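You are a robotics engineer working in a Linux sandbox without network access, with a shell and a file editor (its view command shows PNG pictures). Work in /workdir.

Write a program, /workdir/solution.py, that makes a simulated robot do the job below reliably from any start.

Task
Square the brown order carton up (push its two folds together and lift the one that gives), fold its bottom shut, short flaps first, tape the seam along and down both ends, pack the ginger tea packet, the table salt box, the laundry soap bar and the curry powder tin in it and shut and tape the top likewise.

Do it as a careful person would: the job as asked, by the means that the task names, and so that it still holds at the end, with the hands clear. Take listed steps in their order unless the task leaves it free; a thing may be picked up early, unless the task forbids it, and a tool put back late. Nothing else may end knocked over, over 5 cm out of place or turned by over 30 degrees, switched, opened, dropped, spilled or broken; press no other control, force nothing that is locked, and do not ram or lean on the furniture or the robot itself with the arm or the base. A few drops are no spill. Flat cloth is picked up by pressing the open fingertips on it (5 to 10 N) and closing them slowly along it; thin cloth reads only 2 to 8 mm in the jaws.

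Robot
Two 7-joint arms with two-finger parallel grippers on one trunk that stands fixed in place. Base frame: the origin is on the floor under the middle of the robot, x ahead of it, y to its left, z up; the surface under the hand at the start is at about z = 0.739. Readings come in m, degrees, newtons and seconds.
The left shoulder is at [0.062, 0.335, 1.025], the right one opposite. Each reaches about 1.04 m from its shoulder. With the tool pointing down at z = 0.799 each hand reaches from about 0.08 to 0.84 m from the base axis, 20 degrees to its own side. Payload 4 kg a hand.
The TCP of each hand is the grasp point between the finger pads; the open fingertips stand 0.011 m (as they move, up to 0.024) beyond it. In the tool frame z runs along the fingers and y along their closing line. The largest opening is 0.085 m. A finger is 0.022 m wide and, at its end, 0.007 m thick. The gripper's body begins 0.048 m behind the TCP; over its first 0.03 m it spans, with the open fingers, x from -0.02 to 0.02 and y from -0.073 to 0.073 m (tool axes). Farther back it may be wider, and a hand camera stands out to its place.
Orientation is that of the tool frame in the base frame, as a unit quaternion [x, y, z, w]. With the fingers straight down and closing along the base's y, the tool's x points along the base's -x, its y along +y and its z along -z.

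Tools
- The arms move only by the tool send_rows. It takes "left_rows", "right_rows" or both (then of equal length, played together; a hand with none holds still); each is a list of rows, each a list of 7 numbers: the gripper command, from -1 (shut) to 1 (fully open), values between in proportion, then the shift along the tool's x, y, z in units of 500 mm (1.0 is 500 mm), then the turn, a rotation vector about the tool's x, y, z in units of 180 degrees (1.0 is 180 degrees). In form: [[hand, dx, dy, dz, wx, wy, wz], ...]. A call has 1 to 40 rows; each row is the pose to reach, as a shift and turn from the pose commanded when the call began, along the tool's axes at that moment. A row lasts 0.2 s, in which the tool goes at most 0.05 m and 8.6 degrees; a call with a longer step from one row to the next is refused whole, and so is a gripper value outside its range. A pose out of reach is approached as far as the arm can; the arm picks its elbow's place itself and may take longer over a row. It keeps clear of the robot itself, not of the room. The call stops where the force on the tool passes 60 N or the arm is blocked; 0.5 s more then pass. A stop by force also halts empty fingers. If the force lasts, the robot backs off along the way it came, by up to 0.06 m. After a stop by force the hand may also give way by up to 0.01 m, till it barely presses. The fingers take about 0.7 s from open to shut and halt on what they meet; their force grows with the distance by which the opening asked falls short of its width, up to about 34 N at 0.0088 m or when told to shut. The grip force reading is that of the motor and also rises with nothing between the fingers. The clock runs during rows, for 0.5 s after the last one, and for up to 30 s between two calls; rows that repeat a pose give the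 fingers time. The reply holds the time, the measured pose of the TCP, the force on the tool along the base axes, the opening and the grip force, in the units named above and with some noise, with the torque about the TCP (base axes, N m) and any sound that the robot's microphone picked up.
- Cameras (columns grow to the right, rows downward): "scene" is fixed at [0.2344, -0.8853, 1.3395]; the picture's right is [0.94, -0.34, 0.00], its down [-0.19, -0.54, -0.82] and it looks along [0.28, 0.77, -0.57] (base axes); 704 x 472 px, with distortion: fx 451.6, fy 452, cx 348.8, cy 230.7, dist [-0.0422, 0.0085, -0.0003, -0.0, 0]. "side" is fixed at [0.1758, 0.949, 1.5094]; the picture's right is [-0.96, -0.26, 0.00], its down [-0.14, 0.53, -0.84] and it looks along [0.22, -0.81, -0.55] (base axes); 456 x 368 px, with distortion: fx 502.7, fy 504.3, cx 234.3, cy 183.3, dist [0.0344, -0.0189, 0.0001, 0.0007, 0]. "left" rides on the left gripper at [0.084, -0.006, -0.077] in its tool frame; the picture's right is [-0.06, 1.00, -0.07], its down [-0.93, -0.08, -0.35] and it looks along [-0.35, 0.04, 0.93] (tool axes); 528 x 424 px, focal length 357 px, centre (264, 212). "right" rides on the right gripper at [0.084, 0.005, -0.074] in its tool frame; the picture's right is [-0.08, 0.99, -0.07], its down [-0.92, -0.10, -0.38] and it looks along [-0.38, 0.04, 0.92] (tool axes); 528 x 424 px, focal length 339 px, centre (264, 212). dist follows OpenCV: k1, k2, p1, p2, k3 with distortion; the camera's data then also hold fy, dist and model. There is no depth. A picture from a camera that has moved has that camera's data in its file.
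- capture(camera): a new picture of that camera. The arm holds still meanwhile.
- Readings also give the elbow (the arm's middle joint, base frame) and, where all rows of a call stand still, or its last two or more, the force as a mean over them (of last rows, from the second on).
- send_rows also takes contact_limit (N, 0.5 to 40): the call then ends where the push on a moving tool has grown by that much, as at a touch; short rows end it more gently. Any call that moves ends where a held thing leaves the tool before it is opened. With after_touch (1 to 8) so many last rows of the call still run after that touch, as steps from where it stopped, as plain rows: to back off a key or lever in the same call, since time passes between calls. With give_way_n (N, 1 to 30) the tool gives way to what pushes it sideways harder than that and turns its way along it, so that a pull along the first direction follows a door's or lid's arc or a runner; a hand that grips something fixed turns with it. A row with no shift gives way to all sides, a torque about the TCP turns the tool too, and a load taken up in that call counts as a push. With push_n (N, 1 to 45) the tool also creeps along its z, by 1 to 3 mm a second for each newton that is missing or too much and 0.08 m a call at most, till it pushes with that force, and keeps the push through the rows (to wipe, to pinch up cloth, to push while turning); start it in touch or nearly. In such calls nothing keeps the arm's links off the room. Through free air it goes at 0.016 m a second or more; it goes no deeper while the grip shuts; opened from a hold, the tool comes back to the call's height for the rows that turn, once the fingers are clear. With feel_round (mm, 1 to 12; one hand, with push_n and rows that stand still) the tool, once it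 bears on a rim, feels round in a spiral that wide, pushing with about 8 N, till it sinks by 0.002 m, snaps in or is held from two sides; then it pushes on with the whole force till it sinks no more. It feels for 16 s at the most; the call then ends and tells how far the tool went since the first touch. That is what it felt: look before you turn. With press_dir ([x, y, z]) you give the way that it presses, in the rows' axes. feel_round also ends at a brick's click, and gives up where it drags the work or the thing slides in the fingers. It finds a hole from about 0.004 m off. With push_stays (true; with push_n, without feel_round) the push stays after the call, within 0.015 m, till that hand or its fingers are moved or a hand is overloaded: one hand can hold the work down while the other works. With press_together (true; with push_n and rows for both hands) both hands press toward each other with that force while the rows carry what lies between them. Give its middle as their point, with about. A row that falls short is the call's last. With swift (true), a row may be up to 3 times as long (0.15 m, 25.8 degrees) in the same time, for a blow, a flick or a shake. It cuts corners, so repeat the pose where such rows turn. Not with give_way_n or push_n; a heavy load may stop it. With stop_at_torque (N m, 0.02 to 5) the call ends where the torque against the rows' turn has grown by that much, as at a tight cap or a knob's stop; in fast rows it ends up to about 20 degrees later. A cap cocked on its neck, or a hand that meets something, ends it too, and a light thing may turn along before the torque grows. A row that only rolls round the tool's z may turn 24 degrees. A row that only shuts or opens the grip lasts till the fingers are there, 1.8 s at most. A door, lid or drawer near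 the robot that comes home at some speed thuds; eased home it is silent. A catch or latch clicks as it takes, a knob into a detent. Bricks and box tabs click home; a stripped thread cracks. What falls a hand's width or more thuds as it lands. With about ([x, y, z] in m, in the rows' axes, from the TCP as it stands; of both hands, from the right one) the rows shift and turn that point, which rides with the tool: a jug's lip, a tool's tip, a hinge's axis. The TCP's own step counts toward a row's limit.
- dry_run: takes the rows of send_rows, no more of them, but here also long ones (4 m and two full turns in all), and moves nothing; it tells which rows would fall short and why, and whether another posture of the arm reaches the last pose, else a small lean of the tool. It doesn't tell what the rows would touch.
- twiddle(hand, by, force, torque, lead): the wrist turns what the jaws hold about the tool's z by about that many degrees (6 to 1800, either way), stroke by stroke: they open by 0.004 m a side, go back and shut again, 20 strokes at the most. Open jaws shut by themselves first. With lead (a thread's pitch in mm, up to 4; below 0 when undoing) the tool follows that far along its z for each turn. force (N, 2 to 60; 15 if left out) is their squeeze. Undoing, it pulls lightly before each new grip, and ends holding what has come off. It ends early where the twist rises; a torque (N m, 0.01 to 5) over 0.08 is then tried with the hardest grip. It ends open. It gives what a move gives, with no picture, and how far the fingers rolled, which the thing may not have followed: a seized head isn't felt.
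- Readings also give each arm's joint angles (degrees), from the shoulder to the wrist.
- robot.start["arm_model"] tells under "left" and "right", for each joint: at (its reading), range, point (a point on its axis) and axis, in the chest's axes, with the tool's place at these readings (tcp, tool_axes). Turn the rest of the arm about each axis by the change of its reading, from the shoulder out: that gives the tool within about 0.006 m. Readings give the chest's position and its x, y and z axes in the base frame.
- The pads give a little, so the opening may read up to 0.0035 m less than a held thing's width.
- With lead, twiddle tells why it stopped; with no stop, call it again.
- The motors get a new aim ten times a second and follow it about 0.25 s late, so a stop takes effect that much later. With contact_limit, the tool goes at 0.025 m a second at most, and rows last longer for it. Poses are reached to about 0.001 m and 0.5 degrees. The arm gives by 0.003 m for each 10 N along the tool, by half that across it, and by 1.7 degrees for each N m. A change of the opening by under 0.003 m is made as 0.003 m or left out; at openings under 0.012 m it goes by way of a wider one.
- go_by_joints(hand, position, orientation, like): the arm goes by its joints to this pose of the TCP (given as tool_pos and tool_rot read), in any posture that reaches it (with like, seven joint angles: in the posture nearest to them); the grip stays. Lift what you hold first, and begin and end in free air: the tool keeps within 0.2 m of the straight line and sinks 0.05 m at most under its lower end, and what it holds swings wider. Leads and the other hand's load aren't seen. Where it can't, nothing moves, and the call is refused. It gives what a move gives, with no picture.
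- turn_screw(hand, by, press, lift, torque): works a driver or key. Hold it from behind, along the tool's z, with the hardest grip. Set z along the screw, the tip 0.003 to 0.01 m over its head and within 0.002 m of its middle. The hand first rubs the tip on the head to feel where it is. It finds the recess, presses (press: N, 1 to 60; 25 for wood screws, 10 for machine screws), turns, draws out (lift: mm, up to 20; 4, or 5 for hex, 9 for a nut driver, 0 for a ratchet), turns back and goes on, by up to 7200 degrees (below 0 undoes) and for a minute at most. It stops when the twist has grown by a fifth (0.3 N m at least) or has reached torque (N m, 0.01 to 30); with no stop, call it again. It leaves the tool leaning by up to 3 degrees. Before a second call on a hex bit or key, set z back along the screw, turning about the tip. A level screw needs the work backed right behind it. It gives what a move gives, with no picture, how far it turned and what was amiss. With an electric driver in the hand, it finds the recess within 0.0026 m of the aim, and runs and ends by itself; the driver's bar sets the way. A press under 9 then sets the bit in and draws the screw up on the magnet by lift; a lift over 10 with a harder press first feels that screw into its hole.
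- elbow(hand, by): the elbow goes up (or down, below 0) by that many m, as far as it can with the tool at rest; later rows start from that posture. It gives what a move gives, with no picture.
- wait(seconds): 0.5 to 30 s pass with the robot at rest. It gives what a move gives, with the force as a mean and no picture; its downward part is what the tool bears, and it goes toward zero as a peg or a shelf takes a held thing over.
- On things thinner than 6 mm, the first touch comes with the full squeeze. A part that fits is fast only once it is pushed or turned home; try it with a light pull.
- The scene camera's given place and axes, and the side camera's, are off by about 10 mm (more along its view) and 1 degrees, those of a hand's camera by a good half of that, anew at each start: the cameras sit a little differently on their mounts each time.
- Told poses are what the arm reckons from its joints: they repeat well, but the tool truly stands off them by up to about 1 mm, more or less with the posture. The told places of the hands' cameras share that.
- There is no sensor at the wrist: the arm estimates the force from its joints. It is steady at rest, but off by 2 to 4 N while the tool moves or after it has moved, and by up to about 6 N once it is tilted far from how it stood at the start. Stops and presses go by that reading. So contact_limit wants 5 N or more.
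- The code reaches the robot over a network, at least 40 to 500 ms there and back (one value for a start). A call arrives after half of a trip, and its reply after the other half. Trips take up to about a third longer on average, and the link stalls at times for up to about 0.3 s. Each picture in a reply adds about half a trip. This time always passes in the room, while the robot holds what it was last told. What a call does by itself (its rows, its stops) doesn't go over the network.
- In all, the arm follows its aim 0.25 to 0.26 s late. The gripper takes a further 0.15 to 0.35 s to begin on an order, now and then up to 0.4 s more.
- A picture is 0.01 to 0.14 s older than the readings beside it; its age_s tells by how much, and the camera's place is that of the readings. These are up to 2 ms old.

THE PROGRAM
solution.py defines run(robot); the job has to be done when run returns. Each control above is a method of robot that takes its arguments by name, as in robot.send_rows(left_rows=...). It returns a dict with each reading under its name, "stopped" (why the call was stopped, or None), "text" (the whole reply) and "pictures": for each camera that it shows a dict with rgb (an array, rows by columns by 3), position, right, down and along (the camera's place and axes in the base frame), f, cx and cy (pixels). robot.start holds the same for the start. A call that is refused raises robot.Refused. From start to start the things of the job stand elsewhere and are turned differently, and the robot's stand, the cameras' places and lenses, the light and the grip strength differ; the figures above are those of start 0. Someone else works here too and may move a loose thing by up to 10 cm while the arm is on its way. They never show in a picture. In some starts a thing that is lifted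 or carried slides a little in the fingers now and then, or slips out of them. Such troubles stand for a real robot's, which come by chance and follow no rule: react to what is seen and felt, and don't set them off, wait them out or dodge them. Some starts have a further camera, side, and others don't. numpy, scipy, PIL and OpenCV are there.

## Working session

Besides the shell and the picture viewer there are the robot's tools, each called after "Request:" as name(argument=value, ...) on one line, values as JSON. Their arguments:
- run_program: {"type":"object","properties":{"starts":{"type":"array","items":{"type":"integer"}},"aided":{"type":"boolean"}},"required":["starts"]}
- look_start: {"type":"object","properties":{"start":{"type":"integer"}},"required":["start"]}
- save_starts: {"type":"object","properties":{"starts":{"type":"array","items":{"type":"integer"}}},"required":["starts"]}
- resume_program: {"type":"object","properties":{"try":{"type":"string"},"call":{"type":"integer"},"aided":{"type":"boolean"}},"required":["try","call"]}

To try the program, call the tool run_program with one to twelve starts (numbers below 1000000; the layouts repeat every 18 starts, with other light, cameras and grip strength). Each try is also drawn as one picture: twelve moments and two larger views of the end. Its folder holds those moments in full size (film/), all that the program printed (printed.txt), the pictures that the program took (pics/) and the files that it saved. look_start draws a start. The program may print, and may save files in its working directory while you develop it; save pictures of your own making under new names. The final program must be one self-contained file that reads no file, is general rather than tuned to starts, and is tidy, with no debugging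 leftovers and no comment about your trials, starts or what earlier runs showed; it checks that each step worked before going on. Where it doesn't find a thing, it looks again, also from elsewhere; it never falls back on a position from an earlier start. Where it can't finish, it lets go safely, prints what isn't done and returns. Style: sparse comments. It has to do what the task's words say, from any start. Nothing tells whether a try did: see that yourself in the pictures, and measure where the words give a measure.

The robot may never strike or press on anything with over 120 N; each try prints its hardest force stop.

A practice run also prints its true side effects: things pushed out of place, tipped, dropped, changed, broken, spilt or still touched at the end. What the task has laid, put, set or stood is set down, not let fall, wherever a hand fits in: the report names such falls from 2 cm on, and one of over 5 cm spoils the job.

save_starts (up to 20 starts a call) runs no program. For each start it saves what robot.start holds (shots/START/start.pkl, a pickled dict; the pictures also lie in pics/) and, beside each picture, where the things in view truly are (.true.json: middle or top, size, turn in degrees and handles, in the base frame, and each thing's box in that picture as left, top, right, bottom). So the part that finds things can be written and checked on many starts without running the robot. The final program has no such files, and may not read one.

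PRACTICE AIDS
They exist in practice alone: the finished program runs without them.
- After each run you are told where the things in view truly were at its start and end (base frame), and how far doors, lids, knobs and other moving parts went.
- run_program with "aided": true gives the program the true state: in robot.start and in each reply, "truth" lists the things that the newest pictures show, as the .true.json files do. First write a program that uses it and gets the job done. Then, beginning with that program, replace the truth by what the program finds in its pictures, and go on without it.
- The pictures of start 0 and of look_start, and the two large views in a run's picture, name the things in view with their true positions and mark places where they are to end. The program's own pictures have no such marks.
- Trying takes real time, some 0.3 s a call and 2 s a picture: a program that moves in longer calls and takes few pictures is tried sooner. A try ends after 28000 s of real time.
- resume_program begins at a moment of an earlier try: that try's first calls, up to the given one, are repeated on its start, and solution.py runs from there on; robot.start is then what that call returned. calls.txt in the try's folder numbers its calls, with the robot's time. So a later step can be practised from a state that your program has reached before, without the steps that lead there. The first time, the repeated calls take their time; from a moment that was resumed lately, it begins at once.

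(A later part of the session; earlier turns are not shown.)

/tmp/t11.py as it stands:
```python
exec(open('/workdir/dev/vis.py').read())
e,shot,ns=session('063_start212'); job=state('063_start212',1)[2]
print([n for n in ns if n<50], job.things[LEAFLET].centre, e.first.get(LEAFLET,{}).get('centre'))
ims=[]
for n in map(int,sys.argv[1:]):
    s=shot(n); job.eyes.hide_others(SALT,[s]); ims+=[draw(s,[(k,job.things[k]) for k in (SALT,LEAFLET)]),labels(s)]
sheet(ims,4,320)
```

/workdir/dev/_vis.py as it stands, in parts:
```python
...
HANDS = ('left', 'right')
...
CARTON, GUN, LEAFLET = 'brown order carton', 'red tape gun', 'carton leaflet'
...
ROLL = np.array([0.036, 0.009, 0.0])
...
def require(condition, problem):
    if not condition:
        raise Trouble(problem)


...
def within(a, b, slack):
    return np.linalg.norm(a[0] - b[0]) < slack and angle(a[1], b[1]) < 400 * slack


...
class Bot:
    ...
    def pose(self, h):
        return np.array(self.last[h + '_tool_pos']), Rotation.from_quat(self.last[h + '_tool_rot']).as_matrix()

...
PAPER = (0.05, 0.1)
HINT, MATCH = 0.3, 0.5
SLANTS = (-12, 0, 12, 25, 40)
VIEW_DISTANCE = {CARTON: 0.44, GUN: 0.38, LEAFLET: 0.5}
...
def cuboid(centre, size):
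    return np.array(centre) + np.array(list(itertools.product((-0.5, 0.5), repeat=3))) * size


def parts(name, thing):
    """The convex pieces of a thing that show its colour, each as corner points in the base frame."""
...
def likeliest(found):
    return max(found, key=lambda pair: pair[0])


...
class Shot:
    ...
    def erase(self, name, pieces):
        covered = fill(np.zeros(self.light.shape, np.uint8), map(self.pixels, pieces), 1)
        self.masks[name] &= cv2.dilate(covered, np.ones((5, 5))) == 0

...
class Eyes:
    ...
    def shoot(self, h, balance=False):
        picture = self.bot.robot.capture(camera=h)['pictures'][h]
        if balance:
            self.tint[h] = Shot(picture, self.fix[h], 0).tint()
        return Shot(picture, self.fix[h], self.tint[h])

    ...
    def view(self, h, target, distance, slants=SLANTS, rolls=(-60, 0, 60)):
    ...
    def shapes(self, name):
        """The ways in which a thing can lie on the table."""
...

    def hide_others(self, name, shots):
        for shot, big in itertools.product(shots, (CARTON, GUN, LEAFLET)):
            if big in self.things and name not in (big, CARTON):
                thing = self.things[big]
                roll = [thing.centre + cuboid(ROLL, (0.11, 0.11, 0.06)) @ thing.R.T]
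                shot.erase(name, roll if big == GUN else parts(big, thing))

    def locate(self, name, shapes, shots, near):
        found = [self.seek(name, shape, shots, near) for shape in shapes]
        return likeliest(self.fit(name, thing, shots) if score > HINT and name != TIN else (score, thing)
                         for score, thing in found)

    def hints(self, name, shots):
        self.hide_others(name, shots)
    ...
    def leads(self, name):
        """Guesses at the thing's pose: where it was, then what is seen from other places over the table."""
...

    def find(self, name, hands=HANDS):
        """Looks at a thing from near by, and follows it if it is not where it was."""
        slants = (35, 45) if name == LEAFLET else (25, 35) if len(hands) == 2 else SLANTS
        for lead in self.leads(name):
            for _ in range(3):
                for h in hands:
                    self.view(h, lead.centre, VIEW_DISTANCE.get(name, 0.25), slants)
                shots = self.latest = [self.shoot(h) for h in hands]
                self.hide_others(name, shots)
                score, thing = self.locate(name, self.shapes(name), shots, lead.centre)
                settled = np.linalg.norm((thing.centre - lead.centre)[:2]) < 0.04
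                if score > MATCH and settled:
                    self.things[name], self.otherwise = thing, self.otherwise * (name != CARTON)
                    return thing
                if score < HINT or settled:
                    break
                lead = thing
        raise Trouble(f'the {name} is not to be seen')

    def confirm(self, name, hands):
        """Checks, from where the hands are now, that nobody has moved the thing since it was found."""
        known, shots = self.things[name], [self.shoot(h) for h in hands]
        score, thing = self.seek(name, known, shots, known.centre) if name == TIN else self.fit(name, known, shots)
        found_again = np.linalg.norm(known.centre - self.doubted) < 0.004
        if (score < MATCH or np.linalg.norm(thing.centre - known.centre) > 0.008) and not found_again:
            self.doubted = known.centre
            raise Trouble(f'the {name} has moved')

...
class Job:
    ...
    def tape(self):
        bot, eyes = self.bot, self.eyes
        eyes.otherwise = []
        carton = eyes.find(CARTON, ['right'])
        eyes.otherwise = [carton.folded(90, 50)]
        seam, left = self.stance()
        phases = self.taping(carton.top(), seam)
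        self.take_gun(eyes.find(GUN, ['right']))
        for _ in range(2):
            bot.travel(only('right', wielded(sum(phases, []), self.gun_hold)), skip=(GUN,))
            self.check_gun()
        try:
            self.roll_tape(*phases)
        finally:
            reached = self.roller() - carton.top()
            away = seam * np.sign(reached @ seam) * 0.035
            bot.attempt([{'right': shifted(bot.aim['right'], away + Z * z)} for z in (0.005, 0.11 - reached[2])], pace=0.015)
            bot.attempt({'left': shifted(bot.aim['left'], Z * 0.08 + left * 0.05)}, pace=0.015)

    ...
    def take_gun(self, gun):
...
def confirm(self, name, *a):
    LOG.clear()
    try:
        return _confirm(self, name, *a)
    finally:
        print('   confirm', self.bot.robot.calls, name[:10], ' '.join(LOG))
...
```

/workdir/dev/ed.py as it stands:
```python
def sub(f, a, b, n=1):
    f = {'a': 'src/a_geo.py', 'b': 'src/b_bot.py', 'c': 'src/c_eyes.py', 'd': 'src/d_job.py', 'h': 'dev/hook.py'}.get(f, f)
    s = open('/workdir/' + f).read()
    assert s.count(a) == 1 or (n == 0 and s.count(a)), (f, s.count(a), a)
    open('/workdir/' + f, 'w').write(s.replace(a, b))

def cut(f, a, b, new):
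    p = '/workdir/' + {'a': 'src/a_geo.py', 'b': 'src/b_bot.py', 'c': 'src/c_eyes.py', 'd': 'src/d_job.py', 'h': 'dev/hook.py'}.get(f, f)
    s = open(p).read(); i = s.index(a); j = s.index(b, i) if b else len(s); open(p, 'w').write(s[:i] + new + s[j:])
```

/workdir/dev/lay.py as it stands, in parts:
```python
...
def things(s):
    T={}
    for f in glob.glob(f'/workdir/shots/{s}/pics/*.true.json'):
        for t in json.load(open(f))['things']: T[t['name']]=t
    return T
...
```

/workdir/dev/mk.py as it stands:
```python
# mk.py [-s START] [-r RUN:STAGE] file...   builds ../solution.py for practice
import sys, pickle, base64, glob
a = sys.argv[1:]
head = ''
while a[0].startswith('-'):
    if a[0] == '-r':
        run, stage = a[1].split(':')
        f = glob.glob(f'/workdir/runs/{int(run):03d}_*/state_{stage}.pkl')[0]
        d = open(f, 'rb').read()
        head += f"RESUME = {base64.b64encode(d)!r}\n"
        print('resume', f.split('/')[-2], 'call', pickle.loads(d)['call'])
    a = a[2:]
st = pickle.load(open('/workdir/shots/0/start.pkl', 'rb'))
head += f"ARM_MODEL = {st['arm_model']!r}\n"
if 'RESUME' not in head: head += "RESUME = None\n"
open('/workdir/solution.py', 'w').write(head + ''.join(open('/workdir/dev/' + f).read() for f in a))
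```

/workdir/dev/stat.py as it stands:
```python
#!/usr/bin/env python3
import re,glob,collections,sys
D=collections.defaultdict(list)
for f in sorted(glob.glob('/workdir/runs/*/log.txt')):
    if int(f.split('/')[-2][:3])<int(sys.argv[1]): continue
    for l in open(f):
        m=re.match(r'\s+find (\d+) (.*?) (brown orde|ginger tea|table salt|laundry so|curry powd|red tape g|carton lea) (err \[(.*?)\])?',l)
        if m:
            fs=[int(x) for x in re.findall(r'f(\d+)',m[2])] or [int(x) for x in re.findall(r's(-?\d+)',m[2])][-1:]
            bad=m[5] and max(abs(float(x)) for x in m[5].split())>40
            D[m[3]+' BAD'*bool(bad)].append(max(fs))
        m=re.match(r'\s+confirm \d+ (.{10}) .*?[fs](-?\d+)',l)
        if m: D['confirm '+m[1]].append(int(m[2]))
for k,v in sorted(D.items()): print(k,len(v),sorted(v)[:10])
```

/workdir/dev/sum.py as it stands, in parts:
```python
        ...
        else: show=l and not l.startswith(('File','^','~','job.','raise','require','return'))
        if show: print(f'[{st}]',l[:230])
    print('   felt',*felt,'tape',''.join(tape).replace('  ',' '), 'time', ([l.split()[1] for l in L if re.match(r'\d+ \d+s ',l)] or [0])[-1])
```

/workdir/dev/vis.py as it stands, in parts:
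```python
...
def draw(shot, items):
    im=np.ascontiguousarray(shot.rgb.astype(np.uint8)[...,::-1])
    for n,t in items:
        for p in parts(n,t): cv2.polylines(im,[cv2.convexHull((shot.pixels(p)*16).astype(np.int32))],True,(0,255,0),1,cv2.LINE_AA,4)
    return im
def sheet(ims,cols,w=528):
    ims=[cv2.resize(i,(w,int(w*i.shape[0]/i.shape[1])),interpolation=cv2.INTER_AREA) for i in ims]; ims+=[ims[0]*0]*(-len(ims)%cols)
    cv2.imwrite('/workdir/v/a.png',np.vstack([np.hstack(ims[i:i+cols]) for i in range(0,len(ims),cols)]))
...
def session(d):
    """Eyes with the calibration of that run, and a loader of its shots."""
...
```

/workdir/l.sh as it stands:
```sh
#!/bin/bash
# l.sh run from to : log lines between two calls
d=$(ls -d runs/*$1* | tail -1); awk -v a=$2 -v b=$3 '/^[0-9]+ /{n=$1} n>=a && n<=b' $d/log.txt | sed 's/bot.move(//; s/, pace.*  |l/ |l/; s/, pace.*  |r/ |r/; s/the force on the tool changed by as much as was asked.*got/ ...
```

```bash
cd /workdir && cat > /tmp/e3.py <<'EOF'
exec(open('dev/ed.py').read())
sub('c', "HINT, MATCH = 0.3, 0.5", "HINT, MATCH, SURE = 0.3, 0.5, 0.78")
cut('c', "    def hide_others(", "    def locate(", '''    def hide_others(self, name, shots):
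        """The tape roll, the leaflet and its stand, and the carton have colours like those of the goods."""
        for big in self.things.keys() & {CARTON, GUN, LEAFLET} - {name} if name != CARTON else ():
            thing = self.things[big]
            pieces = parts(big, thing)
            if big == GUN:
                pieces = [thing.centre + cuboid(ROLL, (0.11, 0.11, 0.06)) @ thing.R.T]
            if big == LEAFLET:
                pieces = [np.r_[pieces[0], pieces[0] * [1, 1, 0] + Z * self.bot.table]]
            for shot in shots:
                shot.erase(name, pieces)

''')
cut('c', "    def find(", "    def confirm(", '''    def inspect(self, name, lead, hands):
        """Looks at a thing from near by, and follows it if it is not where the lead has it."""
        slants = (35, 45) if name == LEAFLET else (25, 35) if len(hands) == 2 else SLANTS
        for _ in range(3):
            for h in hands:
                self.view(h, lead.centre, VIEW_DISTANCE.get(name, 0.25), slants)
            self.latest = [self.shoot(h) for h in hands]
            self.hide_others(name, self.latest)
            score, thing = self.locate(name, self.shapes(name), self.latest, lead.centre)
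            if score < HINT or np.linalg.norm((thing.centre - lead.centre)[:2]) < 0.04:
                return score, thing
            lead = thing
        return 0, None

    def find(self, name, hands=HANDS):
        score, thing = MATCH, None
        for lead in self.leads(name):
            score, thing = likeliest([(score, thing), self.inspect(name, lead, hands)])
            if score > (MATCH if name == CARTON else SURE):
                break
        require(thing, f'the {name} is not to be seen')
        self.things[name] = thing
        if name == CARTON:
            self.otherwise = []
        return thing

''')
sub('d', """        self.take_gun(eyes.find(GUN, ['right']))
""", """        gun = eyes.find(GUN, ['right'])
        require(within(bot.pose('left'), phases[0][0]['left'], 0.04), 'the flaps are no longer held')
        self.take_gun(gun)
""")
EOF
python3 /tmp/e3.py; sed -i 's/^sheet(ims,4,320)/s=shot(46); L=job.things[LEAFLET]; p=s.cast(s.place+s.axes@np.r_[(np.array([236,246])-s.middle)\/s.focal,1],job.bot.table); b=unit(L.R[:,0]*[1,1,0]); print((p-L.centre)@b,(p-L.centre)@L.R[:,1], L.half[2]*L.R[:,2]@b)\nsheet(ims,4,320)/' /tmp/t11.py; python3 /tmp/t11.py 31 46 | tail -1
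```

```text
0.11196716802342058 0.2046992740454781 0.07460216935567528
```

View /workdir/v/a.png

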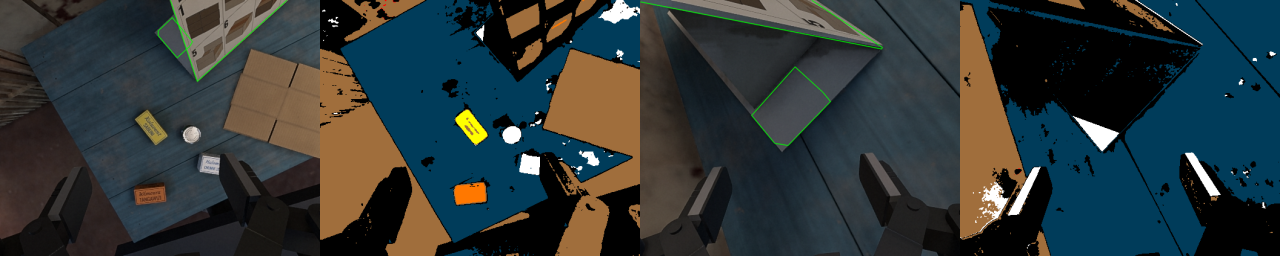

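```bash
cd /workdir && python3 - <<'EOF'
exec(open('dev/ed.py').read())
sub('c', "pieces[0] * [1, 1, 0] + Z * self.bot.table]]", "(pieces[0] + thing.R[:, 0] * 0.06) * [1, 1, 0] + Z * self.bot.table]]")
EOF
awk '/===== 6/,/===== 7/' runs/063_start214/log.txt | grep -A62 -m1 "roll_tape" | sed -E 's/roll_tape:[^|]*//; s/ +/ /g; s/bias \[[^]]*\]//; s/gap22//' | cut -c1-90 | paste -sd' ' | fold -w 4000
```

```text
205 495s |r F[ 0 -2 -5]  g39  206 497s |r F[ 0 -2 -4]  g39   @ -7 3 - 1 0 207 498s |r F[ 3 -1 -5]  g38 d[1 2 0]   @ -4 6 - 1 0 208 499s |r F[ 4 -1 -4]  g38 d[1 2 1]   @ -3 6 - 1 -1 209 500s |r F[ 5 -1 -3]  g39 d[2 2 0]   @ -2 7 - 0 -1  GUN droop 3.8 slide 3  true: nose +4.2 centre [ 2. -1. 3.] 211 503s |r F[-2 -3 -5]  g39  212 504s |r F[ 5 -1 -5]  g38 d[2 1 1] rip 213 506s |r F[ 5 -1 -3]  g38 d[2 2 2]   @ -1 7 R -1 -2 214 508s |r F[ 4 -1 -6]  g39   @ -2 7 - -1 -1  GUN droop 5.2 slide 4  true: nose +5.2 centre [ 3. -0. 3.] 216 511s |r F[ 0 -1 -4]  g38  217 513s |r F[ 5 1 -6]  g39 d[2 1 1]  218 514s |r F[ 4 0 -6]  g39 d[2 1 1]   @ -1 7 - 0 -1  GUN droop 7.0 slide 5  true: nose +6.5 centre [ 4. -0. 4.] 220 517s |r F[ 0 -2 -5]  g39  221 519s |r F[ 6 0 -6]  g39 d[2 1 2]  222 520s |r F[ 5 -1 -6]  g39 d[2 1 2]   @ 0 8 - -1 -1  GUN droop 5.0 slide 3  true: nose +4.5 centre [ 3. -0. 3.] 224 523s |r F[ 0 -2 -4]  g39  225 525s |r F[ 4 -1 -4]  g40 d[3 1 1]  226 527s |r F[ 5 -3 -6]  g39 d[3 0 1]   @ 1 8 - -1 0  GUN droop 6.0 slide 4  true: nose +5.3 centre [3. 0. 3.] 228 530s |r F[ 0 -3 -5]  g38  229 532s |r F[ 6 -1 -5]  g39 d[3 0 2]  230 533s |r F[ 5 -1 -6]  g39 d[2 0 1]   @ 2 8 - 0 0  GUN droop 3.5 slide 2  true: nose +3.1 centre [2. 0. 2.] 232 536s |r F[ 1 -2 -6]  g39  233 538s |r F[ 6 0 -5]  g38 d[3 1 2] rip 234 540s |r F[ 7 -2 -6]  g39 d[2 1 1] rip  @ 3 9 RR 0 0 235 542s |r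 F[ 5 -1 -4]  g39 d[2 0 1] rip  @ 1 7 R -1 0 236 544s |r F[-3 -3 -5]  g39  237 545s |r F[-1 -3 8]  g39 d[-1 1 6] rip  @ -1 6 R 1 0 238 548s |r F[ 2 -2 8]  g39 d[0 1 6] rip  @ 0 6 R 2 -1 239 551s |l F[-3 -1 19] gap0 g29 d[ 1 -2 14]  240 553s |r F[ 0 -2 6]  g39 d[0 1 6] rip  @ 0 6 R 0 -1 241 556s |r F[ 2 -1 8]  g39 d[0 1 6] rip, rip  @ 0 7 RR 0 -2 242 559s |r F[ 1 -1 5]  g39 d[0 1 5] rip  @ 0 7 R 0 -2 243 562s |r F[ 1 -3 2]  g39 d[1 1 4] rip  @ 0 6 R -1 -2 244 564s |r F[ 1 -1 4]  g39 d[1 1 3] rip  @ 0 6 R -1 -1 245 567s |r F[ 0 -2 4]  g39 d[1 0 3] rip, rip  @ 1 6 RR -1 -1 246 570s |r F[ 1 -4 3]  g38 d[1 1 2] rip  @ 1 6 R 0 -1
```

```bash
cd /workdir && ./mk.py
```

```text
(no output)
```

Request:
run_program(starts=[212,216,219,221,223,228], aided=true)

```text
start 212: the program ran to its end; ended at 909 s after 330 calls; force stops 0; side effects: none; picture: runs/064_start212/film.png
truly, at the start (base frame, m): brown order carton middle [0.524, -0.171, 0.737], turned -125.0 degrees; ginger tea packet middle [0.353, 0.266, 0.753], turned -102.0 degrees; brown order carton inside top [0.488, -0.146, 0.814], turned -125.0 degrees; table salt box middle [0.385, 0.049, 0.755], turned -117.0 degrees; laundry soap bar middle [0.555, 0.195, 0.752], turned -160.0 degrees; curry powder tin middle [0.498, 0.088, 0.756], turned 49.0 degrees; brown order carton left wall middle [0.541, -0.147, 0.743], turned to 2.0 degrees (shut 90.0, open 0.0); brown order carton back wall middle [0.438, -0.294, 0.746], turned to 178.0 degrees (shut 90.0, open 0.0); brown order carton left top flap middle [0.611, -0.196, 0.743], turned to 0.0 degrees (shut 90.0, open 0.0); brown order carton left bottom flap middle [0.472, -0.098, 0.743], turned to 0.0 degrees (shut 90.0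, open 0.0); brown order carton front top flap middle [0.597, -0.222, 0.737], turned to 0.0 degrees (shut 90.0, open 0.0); brown order carton front bottom flap middle [0.451, -0.12, 0.737], turned to 0.0 degrees (shut 90.0, open 0.0); brown order carton back top flap middle [0.51, -0.345, 0.746], turned to 0.0 degrees (shut 90.0, open 0.0); brown order carton back bottom flap middle [0.365, -0.243, 0.746], turned to 0.0 degrees (shut 90.0, open 0.0); brown order carton right wall middle [0.42, -0.319, 0.739], turned to 2.0 degrees (shut 90.0, open 0.0); brown order carton right top flap middle [0.49, -0.367, 0.739], turned to -0.0 degrees (shut 90.0, open 0.0)
truly, at the end (base frame, m): brown order carton middle [0.476, -0.09, 0.862], turned -161.0 degrees; ginger tea packet middle [0.353, 0.266, 0.753], turned -102.0 degrees; brown order carton inside top [0.501, -0.163, 0.906], turned -161.0 degrees; table salt box middle [0.491, 0.31, 0.755], turned -135.0 degrees; laundry soap bar middle [0.555, 0.195, 0.752], turned -160.0 degrees; curry powder tin middle [0.64, 0.329, 0.756], turned 49.0 degrees; brown order carton front bottom flap middle [0.486, -0.119, 0.936], turned to 51.9 degrees (shut 90.0, open 0.0); brown order carton back bottom flap middle [0.515, -0.208, 0.936], turned to 51.9 degrees (shut 90.0, open 0.0); brown order carton right bottom flap middle [0.436, -0.186, 0.91], turned to 87.6 degrees (shut 90.0, open 0.0); brown order carton left bottom flap middle [0.565, -0.14, 0.91], turned to 87.6 degrees (shut 90.0, open 0.0); brown order carton right wall middle [0.399, -0.198, 0.862], turned to 89.3 degrees (shut 90.0, open 0.0); brown order carton back wall middle [0.525, -0.236, 0.862], turned to 90.7 degrees (shut 90.0, open 0.0); brown order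 carton left wall middle [0.601, -0.128, 0.862], turned to 89.3 degrees (shut 90.0, open 0.0); brown order carton right top flap middle [0.399, -0.198, 0.777], turned to -0.0 degrees (shut 90.0, open 0.0); brown order carton back top flap middle [0.524, -0.235, 0.773], turned to 2.0 degrees (shut 90.0, open 0.0); red tape gun middle [0.527, -0.291, 0.762], turned 5.0 degrees
truly, parts that move: brown order carton left wall turns from 90 (shut) to 0 (open) degrees: 2 at the start, 2 to 132.2 on the way, 89.3 at the end; brown order carton back wall turns from 90 (shut) to 0 (open) degrees: 178 at the start, 47.8 to 178 on the way, 90.7 at the end; brown order carton left top flap turns from 90 (shut) to 0 (open) degrees: 0 at the start, 0 to 0 on the way, -0 at the end; brown order carton left bottom flap turns from 90 (shut) to 0 (open) degrees: 0 at the start, -0.3 to 94.6 on the way, 87.6 at the end; brown order carton front top flap turns from 90 (shut) to 0 (open) degrees: 0 at the start, -3.5 to 1.7 on the way, -0.6 at the end; brown order carton front bottom flap turns from 90 (shut) to 0 (open) degrees: 0 at the start, 0 to 90.6 on the way, 51.9 at the end; brown order carton back top flap turns from 90 (shut) to 0 (open) degrees: 0 at the start, -0.3 to 6.6 on the way, 2 at the end; brown order carton back bottom flap turns from 90 (shut) to 0 (open) degrees: 0 at the start, 0 to 90.3 on the way, 51.9 at the end
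reached 6 shut and tape the bottom setbacks 5

start 216: the program ran to its end; ended at 1288 s after 462 calls; force stops 0; side effects: none; picture: runs/064_start216/film.png
truly, at the start (base frame, m): brown order carton middle [0.46, -0.254, 0.74], turned -91.0 degrees; ginger tea packet middle [0.32, 0.086, 0.757], turned -19.0 degrees; brown order carton inside top [0.416, -0.253, 0.817], turned -91.0 degrees; table salt box middle [0.578, 0.218, 0.759], turned 7.0 degrees; laundry soap bar middle [0.47, -0.008, 0.756], turned -162.0 degrees; curry powder tin middle [0.416, 0.238, 0.76], turned 12.0 degrees; brown order carton back wall middle [0.456, -0.404, 0.75], turned to 178.0 degrees (shut 90.0, open 0.0); brown order carton right wall middle [0.456, -0.435, 0.743], turned to 2.0 degrees (shut 90.0, open 0.0); brown order carton back top flap middle [0.545, -0.407, 0.75], turned to 0.0 degrees (shut 90.0, open 0.0); brown order carton back bottom flap middle [0.367, -0.402, 0.75], turned to 0.0 degrees (shut 90.0, open 0.0); brown order carton right bottom flap middle [0.371, -0.432, 0.743], turned to -0.0 degrees (shut 90.0, open 0.0); brown order carton left wall middle [0.461, -0.224, 0.747], turned to 2.0 degrees (shut 90.0, open 0.0); brown order carton front top flap middle [0.549, -0.257, 0.74], turned to 0.0 degrees (shut 90.0, open 0.0); brown order carton front bottom flap middle [0.371, -0.252, 0.74], turned to 0.0 degrees (shut 90.0, open 0.0); brown order carton left top flap middle [0.546, -0.226, 0.747], turned to 0.0 degrees (shut 90.0, open 0.0); brown order carton left bottom flap middle [0.376, -0.222, 0.747], turned to 0.0 degrees (shut 90.0, open 0.0)
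truly, at the end (base frame, m): brown order carton middle [0.471, -0.06, 0.791], turned 14.0 degrees; ginger tea packet middle [0.454, -0.143, 0.804], turned -76.0 degrees; brown order carton inside top [0.49, -0.135, 0.746], turned 14.0 degrees; table salt box middle [0.454, -0.144, 0.766], turned -76.0 degrees; laundry soap bar middle [0.528, -0.126, 0.763], turned 104.0 degrees; brown order carton front top flap middle [0.481, -0.097, 0.842], turned to 90.3 degrees (shut 90.0, open 0.0); brown order carton back top flap middle [0.501, -0.172, 0.842], turned to 90.2 degrees (shut 90.0, open 0.0); brown order carton left top flap middle [0.424, -0.151, 0.838], turned to 90.0 degrees (shut 90.0, open 0.0); brown order carton right top flap middle [0.557, -0.118, 0.838], turned to 90.0 degrees (shut 90.0, open 0.0); brown order carton back wall middle [0.511, -0.209, 0.791], turned to 90.7 degrees (shut 90.0, open 0.0); brown order carton left wall middle [0.387, -0.161, 0.791], turned to 89.3 degrees (shut 90.0, open 0.0); brown order carton right wall middle [0.594, -0.108, 0.791], turned to 89.3 degrees (shut 90.0, open 0.0); brown order carton front bottom flap middle [0.481, -0.097, 0.74], turned to 90.0 degrees (shut 90.0, open 0.0); brown order carton left bottom flap middle [0.424, -0.151, 0.744], turned to 89.7 degrees (shut 90.0, open 0.0); brown order carton back bottom flap middle [0.501, -0.172, 0.74], turned to 90.0 degrees (shut 90.0, open 0.0); red tape gun middle [0.467, -0.607, 0.768], turned 52.0 degrees
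truly, parts that move: brown order carton back wall turns from 90 (shut) to 0 (open) degrees: 178 at the start, 47 to 178 on the way, 90.7 at the end; brown order carton right wall turns from 90 (shut) to 0 (open) degrees: 2 at the start, 2 to 133 on the way, 89.3 at the end; brown order carton back top flap turns from 90 (shut) to 0 (open) degrees: 0 at the start, -80 to 90.3 on the way, 90.2 at the end; brown order carton back bottom flap turns from 90 (shut) to 0 (open) degrees: 0 at the start, 0 to 90.3 on the way, 90 at the end; brown order carton right bottom flap turns from 90 (shut) to 0 (open) degrees: -0 at the start, -0 to 95.4 on the way, 89.7 at the end; brown order carton left wall turns from 90 (shut) to 0 (open) degrees: 2 at the start, 2 to 133 on the way, 89.3 at the end; brown order carton front top flap turns from 90 (shut) to 0 (open) degrees: 0 at the start, -78.6 to 90.6 on the way, 90.3 at the end; brown order carton front bottom flap turns from 90 (shut) to 0 (open) degrees: 0 at the start, 0 to 90.5 on the way, 90 at the end
reached 14 end setbacks 0

start 219: the program ran to its end; ended at 1121 s after 437 calls; force stops 0; side effects: none; picture: runs/064_start219/film.png
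truly, at the start (base frame, m): brown order carton middle [0.518, -0.25, 0.736], turned -60.0 degrees; ginger tea packet middle [0.63, -0.049, 0.752], turned -38.0 degrees; brown order carton inside top [0.48, -0.272, 0.813], turned -60.0 degrees; table salt box middle [0.438, -0.014, 0.754], turned 134.0 degrees; laundry soap bar middle [0.71, 0.183, 0.751], turned -52.0 degrees; curry powder tin middle [0.564, 0.078, 0.755], turned -47.0 degrees; brown order carton back bottom flap middle [0.517, -0.424, 0.745], turned to 0.0 degrees (shut 90.0, open 0.0); brown order carton right bottom flap middle [0.536, -0.448, 0.739], turned to -0.0 degrees (shut 90.0, open 0.0); brown order carton back wall middle [0.594, -0.379, 0.745], turned to 178.0 degrees (shut 90.0, open 0.0); brown order carton right wall middle [0.609, -0.405, 0.739], turned to 2.0 degrees (shut 90.0, open 0.0); brown order carton back top flap middle [0.671, -0.335, 0.745], turned to 0.0 degrees (shut 90.0, open 0.0); brown order carton right top flap middle [0.683, -0.362, 0.739], turned to -0.0 degrees (shut 90.0, open 0.0); brown order carton front bottom flap middle [0.442, -0.295, 0.736], turned to 0.0 degrees (shut 90.0, open 0.0); red tape gun middle [0.648, -0.617, 0.763], turned 16.0 degrees; brown order carton left bottom flap middle [0.43, -0.267, 0.742], turned to 0.0 degrees (shut 90.0, open 0.0); brown order carton left wall middle [0.503, -0.224, 0.742], turned to 2.0 degrees (shut 90.0, open 0.0)
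truly, at the end (base frame, m): brown order carton middle [0.49, -0.099, 0.787], turned 14.0 degrees; ginger tea packet middle [0.474, -0.182, 0.759], turned -76.0 degrees; brown order carton inside top [0.508, -0.173, 0.742], turned 14.0 degrees; table salt box middle [0.472, -0.184, 0.797], turned 104.0 degrees; laundry soap bar middle [0.548, -0.164, 0.758], turned -75.0 degrees; curry powder tin middle [0.547, -0.163, 0.796], turned -42.0 degrees; brown order carton front top flap middle [0.499, -0.136, 0.837], turned to 90.3 degrees (shut 90.0, open 0.0); brown order carton left top flap middle [0.444, -0.188, 0.833], turned to 90.0 degrees (shut 90.0, open 0.0); brown order carton back top flap middle [0.523, -0.21, 0.837], turned to 90.2 degrees (shut 90.0, open 0.0); brown order carton right top flap middle [0.578, -0.158, 0.833], turned to 90.0 degrees (shut 90.0, open 0.0); brown order carton back wall middle [0.532, -0.247, 0.787], turned to 92.1 degrees (shut 90.0, open 0.0); brown order carton left wall middle [0.407, -0.199, 0.787], turned to 87.9 degrees (shut 90.0, open 0.0); brown order carton right wall middle [0.615, -0.147, 0.787], turned to 87.9 degrees (shut 90.0, open 0.0); brown order carton left bottom flap middle [0.444, -0.188, 0.74], turned to 89.7 degrees (shut 90.0, open 0.0); brown order carton front bottom flap middle [0.499, -0.136, 0.736], turned to 90.0 degrees (shut 90.0, open 0.0); brown order carton back bottom flap middle [0.523, -0.21, 0.736], turned to 90.0 degrees (shut 90.0, open 0.0)
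truly, parts that move: brown order carton back bottom flap turns from 90 (shut) to 0 (open) degrees: 0 at the start, -1.1 to 90.3 on the way, 90 at the end; brown order carton right bottom flap turns from 90 (shut) to 0 (open) degrees: -0 at the start, -0.5 to 95.2 on the way, 89.7 at the end; brown order carton back wall turns from 90 (shut) to 0 (open) degrees: 178 at the start, 47.8 to 178 on the way, 92.1 at the end; brown order carton right wall turns from 90 (shut) to 0 (open) degrees: 2 at the start, 2 to 132.2 on the way, 87.9 at the end; brown order carton back top flap turns from 90 (shut) to 0 (open) degrees: 0 at the start, -77.9 to 90.3 on the way, 90.2 at the end; brown order carton right top flap turns from 90 (shut) to 0 (open) degrees: -0 at the start, -1.6 to 96 on the way, 90 at the end; brown order carton front bottom flap turns from 90 (shut) to 0 (open) degrees: 0 at the start, 0 to 90.5 on the way, 90 at the end; brown order carton left bottom flap turns from 90 (shut) to 0 (open) degrees: 0 at the start, -0.3 to 95 on the way, 89.7 at the end
reached 14 end setbacks 0

start 221: the program ran to its end; ended at 983 s after 309 calls; force stops 0; side effects: none; picture: runs/064_start221/film.png
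truly, at the start (base frame, m): brown order carton middle [0.375, -0.137, 0.732], turned -92.0 degrees; ginger tea packet middle [0.41, 0.251, 0.748], turned 75.0 degrees; brown order carton inside top [0.331, -0.136, 0.809], turned -92.0 degrees; table salt box middle [0.355, 0.041, 0.75], turned 12.0 degrees; laundry soap bar middle [0.481, 0.03, 0.747], turned 22.0 degrees; curry powder tin middle [0.458, 0.099, 0.751], turned 11.0 degrees; brown order carton back top flap middle [0.459, -0.29, 0.741], turned to 0.0 degrees (shut 90.0, open 0.0); brown order carton right top flap middle [0.454, -0.32, 0.735], turned to -0.0 degrees (shut 90.0, open 0.0); brown order carton back wall middle [0.37, -0.287, 0.741], turned to 178.0 degrees (shut 90.0, open 0.0); brown order carton right wall middle [0.369, -0.318, 0.735], turned to 2.0 degrees (shut 90.0, open 0.0); brown order carton back bottom flap middle [0.281, -0.284, 0.741], turned to 0.0 degrees (shut 90.0, open 0.0); brown order carton front top flap middle [0.464, -0.141, 0.732], turned to 0.0 degrees (shut 90.0, open 0.0); brown order carton right bottom flap middle [0.284, -0.314, 0.735], turned to -0.0 degrees (shut 90.0, open 0.0); brown order carton left top flap middle [0.461, -0.11, 0.739], turned to 0.0 degrees (shut 90.0, open 0.0); brown order carton left wall middle [0.376, -0.107, 0.739], turned to 2.0 degrees (shut 90.0, open 0.0); carton leaflet middle [0.715, -0.126, 0.863], turned -99.0 degrees
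truly, at the end (base frame, m): brown order carton middle [0.413, -0.082, 0.857], turned -147.0 degrees; ginger tea packet middle [0.41, 0.251, 0.748], turned 75.0 degrees; brown order carton inside top [0.456, -0.147, 0.901], turned -147.0 degrees; table salt box middle [0.29, 0.29, 0.75], turned 0.0 degrees; laundry soap bar middle [0.521, 0.359, 0.747], turned 0.0 degrees; curry powder tin middle [0.541, 0.229, 0.751], turned 0.0 degrees; brown order carton front bottom flap middle [0.43, -0.108, 0.931], turned to 51.8 degrees (shut 90.0, open 0.0); brown order carton back bottom flap middle [0.48, -0.187, 0.931], turned to 51.9 degrees (shut 90.0, open 0.0); brown order carton right bottom flap middle [0.398, -0.185, 0.905], turned to 87.5 degrees (shut 90.0, open 0.0); brown order carton left bottom flap middle [0.512, -0.109, 0.905], turned to 87.5 degrees (shut 90.0, open 0.0); brown order carton right wall middle [0.366, -0.206, 0.857], turned to 89.4 degrees (shut 90.0, open 0.0); brown order carton back wall middle [0.497, -0.212, 0.857], turned to 90.6 degrees (shut 90.0, open 0.0); brown order carton left wall middle [0.544, -0.088, 0.857], turned to 89.4 degrees (shut 90.0, open 0.0); brown order carton right top flap middle [0.366, -0.206, 0.772], turned to -0.0 degrees (shut 90.0, open 0.0); brown order carton back top flap middle [0.496, -0.211, 0.768], turned to 1.7 degrees (shut 90.0, open 0.0); brown order carton front top flap middle [0.413, -0.082, 0.768], turned to -0.3 degrees (shut 90.0, open 0.0)
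truly, parts that move: brown order carton back top flap turns from 90 (shut) to 0 (open) degrees: 0 at the start, -0.4 to 8 on the way, 1.7 at the end; brown order carton right top flap turns from 90 (shut) to 0 (open) degrees: -0 at the start, -0 to -0 on the way, -0 at the end; brown order carton back wall turns from 90 (shut) to 0 (open) degrees: 178 at the start, 46.8 to 178 on the way, 90.6 at the end; brown order carton right wall turns from 90 (shut) to 0 (open) degrees: 2 at the start, 2 to 133.2 on the way, 89.4 at the end; brown order carton back bottom flap turns from 90 (shut) to 0 (open) degrees: 0 at the start, 0 to 90.3 on the way, 51.9 at the end; brown order carton front top flap turns from 90 (shut) to 0 (open) degrees: 0 at the start, -4.7 to 1.7 on the way, -0.3 at the end; brown order carton right bottom flap turns from 90 (shut) to 0 (open) degrees: -0 at the start, -0.4 to 94.1 on the way, 87.5 at the end; brown order carton left top flap turns from 90 (shut) to 0 (open) degrees: 0 at the start, 0 to 0 on the way, -0 at the end
reached 6 shut and tape the bottom setbacks 6

start 223: the program ran to its end; ended at 1135 s after 444 calls; force stops 0; side effects: none; picture: runs/064_start223/film.png
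truly, at the start (base frame, m): brown order carton middle [0.705, -0.191, 0.746], turned -84.0 degrees; ginger tea packet middle [0.674, 0.065, 0.762], turned -55.0 degrees; brown order carton inside top [0.66, -0.195, 0.823], turned -84.0 degrees; table salt box middle [0.537, -0.019, 0.764], turned 150.0 degrees; laundry soap bar middle [0.547, 0.211, 0.761], turned 70.0 degrees; curry powder tin middle [0.438, -0.111, 0.765], turned 37.0 degrees; brown order carton front bottom flap middle [0.616, -0.2, 0.746], turned to 0.0 degrees (shut 90.0, open 0.0); brown order carton left bottom flap middle [0.617, -0.169, 0.753], turned to 0.0 degrees (shut 90.0, open 0.0); brown order carton back bottom flap middle [0.631, -0.349, 0.755], turned to 0.0 degrees (shut 90.0, open 0.0); brown order carton right bottom flap middle [0.638, -0.378, 0.749], turned to -0.0 degrees (shut 90.0, open 0.0); brown order carton left wall middle [0.702, -0.161, 0.753], turned to 2.0 degrees (shut 90.0, open 0.0); brown order carton back wall middle [0.719, -0.34, 0.755], turned to 178.0 degrees (shut 90.0, open 0.0); brown order carton right wall middle [0.722, -0.37, 0.749], turned to 2.0 degrees (shut 90.0, open 0.0); brown order carton left top flap middle [0.786, -0.153, 0.753], turned to 0.0 degrees (shut 90.0, open 0.0); brown order carton front top flap middle [0.793, -0.182, 0.746], turned to 0.0 degrees (shut 90.0, open 0.0); brown order carton back top flap middle [0.808, -0.331, 0.755], turned to 0.0 degrees (shut 90.0, open 0.0)
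truly, at the end (base frame, m): brown order carton middle [0.489, -0.059, 0.797], turned 14.0 degrees; ginger tea packet middle [0.473, -0.144, 0.769], turned -76.0 degrees; brown order carton inside top [0.507, -0.134, 0.752], turned 14.0 degrees; table salt box middle [0.472, -0.144, 0.807], turned 104.0 degrees; laundry soap bar middle [0.547, -0.126, 0.768], turned 104.0 degrees; curry powder tin middle [0.546, -0.124, 0.806], turned -39.0 degrees; brown order carton front top flap middle [0.498, -0.096, 0.847], turned to 90.3 degrees (shut 90.0, open 0.0); brown order carton back top flap middle [0.519, -0.171, 0.847], turned to 90.1 degrees (shut 90.0, open 0.0); brown order carton left top flap middle [0.442, -0.15, 0.844], turned to 90.0 degrees (shut 90.0, open 0.0); brown order carton right top flap middle [0.575, -0.118, 0.844], turned to 90.0 degrees (shut 90.0, open 0.0); brown order carton back wall middle [0.528, -0.208, 0.797], turned to 91.0 degrees (shut 90.0, open 0.0); brown order carton left wall middle [0.405, -0.159, 0.797], turned to 89.0 degrees (shut 90.0, open 0.0); brown order carton right wall middle [0.612, -0.108, 0.797], turned to 89.0 degrees (shut 90.0, open 0.0); brown order carton front bottom flap middle [0.498, -0.096, 0.746], turned to 90.0 degrees (shut 90.0, open 0.0); brown order carton left bottom flap middle [0.442, -0.15, 0.75], turned to 89.7 degrees (shut 90.0, open 0.0); brown order carton back bottom flap middle [0.519, -0.171, 0.746], turned to 90.0 degrees (shut 90.0, open 0.0)
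truly, parts that move: brown order carton front bottom flap turns from 90 (shut) to 0 (open) degrees: 0 at the start, 0 to 90.6 on the way, 90 at the end; brown order carton left bottom flap turns from 90 (shut) to 0 (open) degrees: 0 at the start, -0.5 to 94.5 on the way, 89.7 at the end; brown order carton back bottom flap turns from 90 (shut) to 0 (open) degrees: 0 at the start, 0 to 90.3 on the way, 90 at the end; brown order carton right bottom flap turns from 90 (shut) to 0 (open) degrees: -0 at the start, -0 to 94.9 on the way, 89.7 at the end; brown order carton left wall turns from 90 (shut) to 0 (open) degrees: 2 at the start, 2 to 133.4 on the way, 89 at the end; brown order carton back wall turns from 90 (shut) to 0 (open) degrees: 178 at the start, 46.6 to 178 on the way, 91 at the end; brown order carton right wall turns from 90 (shut) to 0 (open) degrees: 2 at the start, 2 to 133.4 on the way, 89 at the end; brown order carton left top flap turns from 90 (shut) to 0 (open) degrees: 0 at the start, -1.4 to 96.5 on the way, 90 at the end
reached 14 end setbacks 0

start 228: the program ran to its end; ended at 1237 s after 432 calls; force stops 0; side effects: none; picture: runs/064_start228/film.png
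truly, at the start (base frame, m): brown order carton middle [0.43, -0.141, 0.733], turned -69.0 degrees; ginger tea packet middle [0.566, 0.252, 0.749], turned -18.0 degrees; brown order carton inside top [0.389, -0.157, 0.81], turned -69.0 degrees; table salt box middle [0.403, 0.092, 0.751], turned 91.0 degrees; laundry soap bar middle [0.556, 0.138, 0.748], turned -176.0 degrees; curry powder tin middle [0.449, 0.232, 0.752], turned -64.0 degrees; brown order carton back top flap middle [0.567, -0.248, 0.742], turned to 0.0 degrees (shut 90.0, open 0.0); brown order carton back wall middle [0.484, -0.281, 0.742], turned to 178.0 degrees (shut 90.0, open 0.0); brown order carton front top flap middle [0.513, -0.109, 0.733], turned to 0.0 degrees (shut 90.0, open 0.0); brown order carton left top flap middle [0.498, -0.082, 0.74], turned to 0.0 degrees (shut 90.0, open 0.0); brown order carton left wall middle [0.419, -0.113, 0.74], turned to 2.0 degrees (shut 90.0, open 0.0); brown order carton right top flap middle [0.575, -0.278, 0.736], turned to -0.0 degrees (shut 90.0, open 0.0); brown order carton right wall middle [0.495, -0.309, 0.736], turned to 2.0 degrees (shut 90.0, open 0.0); brown order carton back bottom flap middle [0.402, -0.313, 0.742], turned to 0.0 degrees (shut 90.0, open 0.0); brown order carton front bottom flap middle [0.347, -0.173, 0.733], turned to 0.0 degrees (shut 90.0, open 0.0); brown order carton left bottom flap middle [0.34, -0.144, 0.74], turned to 0.0 degrees (shut 90.0, open 0.0)
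truly, at the end (base frame, m): brown order carton middle [0.471, 0.01, 0.784], turned 20.0 degrees; ginger tea packet middle [0.463, -0.077, 0.756], turned -70.0 degrees; brown order carton inside top [0.497, -0.063, 0.739], turned 20.0 degrees; table salt box middle [0.461, -0.077, 0.794], turned 110.0 degrees; curry powder tin middle [0.535, -0.05, 0.793], turned -19.0 degrees; brown order carton front top flap middle [0.484, -0.026, 0.834], turned to 90.3 degrees (shut 90.0, open 0.0); brown order carton back top flap middle [0.511, -0.099, 0.834], turned to 90.3 degrees (shut 90.0, open 0.0); brown order carton right top flap middle [0.562, -0.039, 0.831], turned to 90.0 degrees (shut 90.0, open 0.0); brown order carton left top flap middle [0.433, -0.086, 0.831], turned to 90.0 degrees (shut 90.0, open 0.0); brown order carton back wall middle [0.524, -0.135, 0.784], turned to 90.1 degrees (shut 90.0, open 0.0); brown order carton right wall middle [0.598, -0.026, 0.784], turned to 89.9 degrees (shut 90.0, open 0.0); brown order carton left wall middle [0.397, -0.099, 0.784], turned to 89.9 degrees (shut 90.0, open 0.0); brown order carton left bottom flap middle [0.433, -0.086, 0.737], turned to 89.7 degrees (shut 90.0, open 0.0); brown order carton front bottom flap middle [0.484, -0.026, 0.733], turned to 90.0 degrees (shut 90.0, open 0.0); brown order carton back bottom flap middle [0.511, -0.099, 0.733], turned to 90.0 degrees (shut 90.0, open 0.0); carton leaflet middle [0.826, -0.069, 0.864], turned -95.0 degrees
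truly, parts that move: brown order carton back top flap turns from 90 (shut) to 0 (open) degrees: 0 at the start, -80.8 to 90.3 on the way, 90.3 at the end; brown order carton back wall turns from 90 (shut) to 0 (open) degrees: 178 at the start, 46.9 to 178 on the way, 90.1 at the end; brown order carton front top flap turns from 90 (shut) to 0 (open) degrees: 0 at the start, -77.2 to 90.6 on the way, 90.3 at the end; brown order carton left top flap turns from 90 (shut) to 0 (open) degrees: 0 at the start, -1.5 to 98.3 on the way, 90 at the end; brown order carton left wall turns from 90 (shut) to 0 (open) degrees: 2 at the start, 2 to 133.1 on the way, 89.9 at the end; brown order carton right top flap turns from 90 (shut) to 0 (open) degrees: -0 at the start, -2.4 to 94.9 on the way, 90 at the end; brown order carton right wall turns from 90 (shut) to 0 (open) degrees: 2 at the start, 2 to 133.1 on the way, 89.9 at the end; brown order carton back bottom flap turns from 90 (shut) to 0 (open) degrees: 0 at the start, 0 to 90.3 on the way, 90 at the end
reached 14 end setbacks 0
```

```bash
cd /workdir && sed -i "s/        if show: print/        l=l.replace('; the commanded pose is now the measured one','')\n        if 'square:crease' in l and 'held thing' in l or 'way view 100' in l and 'q6=' in l and ',' not in l: show=False\n        if show: print/" dev/sum.py; dev/sum.py 064 | cut -c1-420 | awk '{k=$0; gsub(/[-0-9. ]/,"",k); if (/^##/) delete s; if (s[k]++<2) print}'
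```

```text
## 064_start212 layout 14
[0] station [0.5 -0.14 0.754] 195 90 flat [0.482 -0.232 0.741] in the way 2
[6] 171 463s tape:travel |r F[0 0 -1] gap0 g28 stopped in row 7 (right hand): the held thing left the tool thud
[6] Setback: the right hand lost what it held
[6] !! way view 272341 l12-order-44@0/17
[6] find 211 s-11 s10 s14 s9 s25 s13 s9 red tape g at [0.606 -0.583 0.764] y47 moved [0. 0.] 0
[6] Setback: the red tape gun is not to be seen
[6] !! way view 272341 l12-order-44@0/17
[6] find 250 s-11 s10 s13 s9 s26 s11 s8 red tape g at [0.606 -0.583 0.764] y47 moved [0. 0.] 0
[6] Setback: the red tape gun is not to be seen
[6] FAILED Traceback (most recent call last):
[6] <run_path>.Trouble: trying again did not help
   felt -5.6 0.4 -0.3 tape  time 907s
## 064_start216 layout 0
[0] station [0.49 -0.14 0.757] 195 95 flat [0.459 -0.33 0.744] in the way 2
[6] GUN droop 20.2 slide -13 bias [-6.1 5.1] true: nose -2.3 centre [-5. -1. -1.]
[6] GUN droop 22.2 slide -12 bias [-6.1 5.1] true: nose -2.0 centre [-3. -1. -0.]
   felt -2.8 1.3 0.5 tape __....... 7/5/RR/0 8/5/R/-1 9/5/R/0 10/6/R/0 11/6/RR/0 12/5/R/0 __.. 8/4/R/0 S|_.......:. 7/5/R/0 8/6/R/0 9/6/RR/0 10/5/R/0 __.. 9/3/R/0 S| time 1286s
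## 064_start219 layout 3
[0] station [0.5 -0.14 0.753] 195 90 flat [0.556 -0.313 0.739] in the way 3
[6] find 180 s62 f89 brown orde err [-3.7 1.2 -1. ] dy-0.3 corner 90.1 folds [90. 90. 0. 0.] moved [-1. -5.] 3
[8] find 251 s93 s83 f85 f35 brown orde err [-0.8 -0.2 -6.3] dy8.5 corner 87.0 folds [90. 90. 0. 0.] moved [2. -1.] 0
[8] find 264 s87 s79 f95 f30 brown orde err [0.9 1.5 -2.5] dy0.1 corner 88.1 folds [90. 90. 1. 1.] moved [8. 17.] 1
   felt -7.5 1.0 1.4 tape .........:...__...S|_.......:...:._...S| time 1120s
## 064_start221 layout 5
[0] station [0.44 -0.12 0.749] 210 70 flat [0.373 -0.212 0.736] in the way 3
[1] confirm 59 table salt f69/10
[1] Setback: the table salt box has moved
[1] confirm 71 table salt f68/10
[6] 188 568s seize:take, pace=0.015, contact |r F[2 1 3] gap50 g0 d[-1 -1 40] stopped in row 4 (right hand): CONTACT
[6] Setback: stopped in row 4 (right hand): CONTACT
[6] 216 664s seize:take, pace=0.015, contact |r F[1 0 4] gap50 g0 d[0 -1 41] stopped in row 5 (right hand): CONTACT
[6] Setback: stopped in row 5 (right hand): CONTACT
[6] FAILED Traceback (most recent call last):
[6] <run_path>.Trouble: trying again did not help
   felt -10.5 0.9 -0.1 tape  time 980s
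## 064_start223 layout 7
[0] find 35 s93 f100 brown orde err [0.2 3.7 1.1] dy-0.4 corner 2.0 folds [0 0 0 0] moved [-2. -1.] 0
[0] station [0.51 -0.14 0.763] 195 80 flat [0.713 -0.265 0.75 ] in the way 3
[12] 427 1102s put:travel |r F[-1 0 -8] gap22 g42 q[-31 63 -15 41 6 70 48]
[12] 428 1104s put:travel |r F[-1 -2 -7] gap22 g42 q[-31 64 -15 40 6 70 48]
   felt 3.3 1.1 -0.4 tape _.....:...:..._...S|_.......:..:.....S| time 1134s
## 064_start228 layout 12
[0] station [0.5 -0.07 0.751] 200 90 flat [0.458 -0.211 0.737] in the way 3
[2] best draw_in motion [(973, ('right', 25, -90))] r12-tape2@1/12
[6] 183 517s tape:travel |r F[-1 2 -7] gap22 g41 q[-3 68 -16 34 -72 103 -74]
[9] !! way line_up 18495 l16-r7:-12@24/25
[12] 389 1132s tape:travel |r F[-2 0 -7] gap22 g42 q[-5 75 -30 38 -58 96 -68]
   felt -9.4 0.5 -0.2 tape ......:...:.....S|_......:...:.....S| time 1235s
```

```bash
cd /workdir && W=150 ./l.sh 064_start212 168 200 | grep -v "find\|best" | sed -E 's/ q\[.*\]//' | head -30; cat > /tmp/t12.py <<'EOF'
exec(open('/workdir/dev/vis.py').read())
e,shot,ns=session('064_start212')
ims=[]
for n in [n for n in ns if 169<n<212]:
    s=shot(n); g=s.T.get(GUN)
    if n>172 and g and not ims: print(g)
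    if n>172: ims.append(draw(s,[])); cv2.putText(ims[-1],str(n),(5,40),0,1.5,(0,255,0),3)
sheet(ims,4,320)
EOF
python3 /tmp/t12.py
```

```text
169 460s lift:self.[raised(take, z) for |r F[-1 1 -4] gap22 g35 
 GUN droop -0.0 slide 0 bias [-4.3 2.2] true: nose -0.1 centre [-1. 0. 0.]
171 463s tape:travel |r F[0 0 -1] gap0 g28 stopped in row 7 (right hand): the held thing left the tool thud
Setback: the right hand lost what it held
172 465s withdraw:bot.attempt({h: (p + (Z - R[:, 2]) |l F[-1 1 1] gap0 g20 d[1 0 -4] 
173 468s withdraw:travel |r F[0 0 -2] gap85 g0 
174 474s withdraw:travel |l F[-2 -1 0] gap85 g0 
175 475s withdraw:travel |l F[-2 0 0] gap85 g0 
176 479s achieve:travel |l F[0 1 2] gap85 g0 
177 484s achieve:travel |r F[0 -3 0] gap85 g0 
180 493s fold_long_flaps:travel |l F[-2 0 2] gap0 g20 
181 494s fold_long_flaps:travel |l F[-1 -1 1] gap0 g20 
182 495s fold_long_flaps:near) |l F[-2 0 2] gap0 g20 
183 503s fold_long_flaps:folding |l F[-3 0 20] gap0 g25 d[1 -3 13] 
184 506s fold_long_flaps:{'right': shifted(bot.aim |r F[-1 -3 -2] gap85 g0 
185 513s fold_long_flaps:travel |r F[-1 -1 -1] gap0 g28 
186 515s fold_long_flaps:near) |r F[0 -2 0] gap0 g29 
187 522s fold_long_flaps:folding |r F[-6 0 27] gap0 g25 d[0 1 14] 
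188 526s fold_long_flaps:[{'left': shifted(bot.aim |l F[-3 4 18] gap0 g25 d[1 -1 13] 
189 529s fold_long_flaps:{'right': shifted(bot.aim |r F[1 0 -1] gap0 g28 
190 535s tape:travel |r F[0 -1 -1] gap85 g0 
192 539s tape:travel |r F[0 -1 -1] gap85 g0 
194 544s tape:travel |r F[1 0 -1] gap85 g0 
 !! way view 272341 l12-order-44@0/17
195 548s tape:travel |l F[-2 1 2] gap85 g0 
197 551s tape:travel |l F[-2 1 1] gap85 g0 
198 555s tape:travel |r F[-1 -1 -1] gap85 g0 
200 558s tape:travel |r F[0 0 -1] gap85 g0 
{'name': 'red tape gun', 'centre': [0.527, -0.29, 0.762], 'size': [0.307, 0.125, 0.058], 'yaw': 4.0, 'tilt': 176, 'foot_top_z': [0.722, 0.803], 'handles': [[0.433, -0.279, 0.756]]}
```

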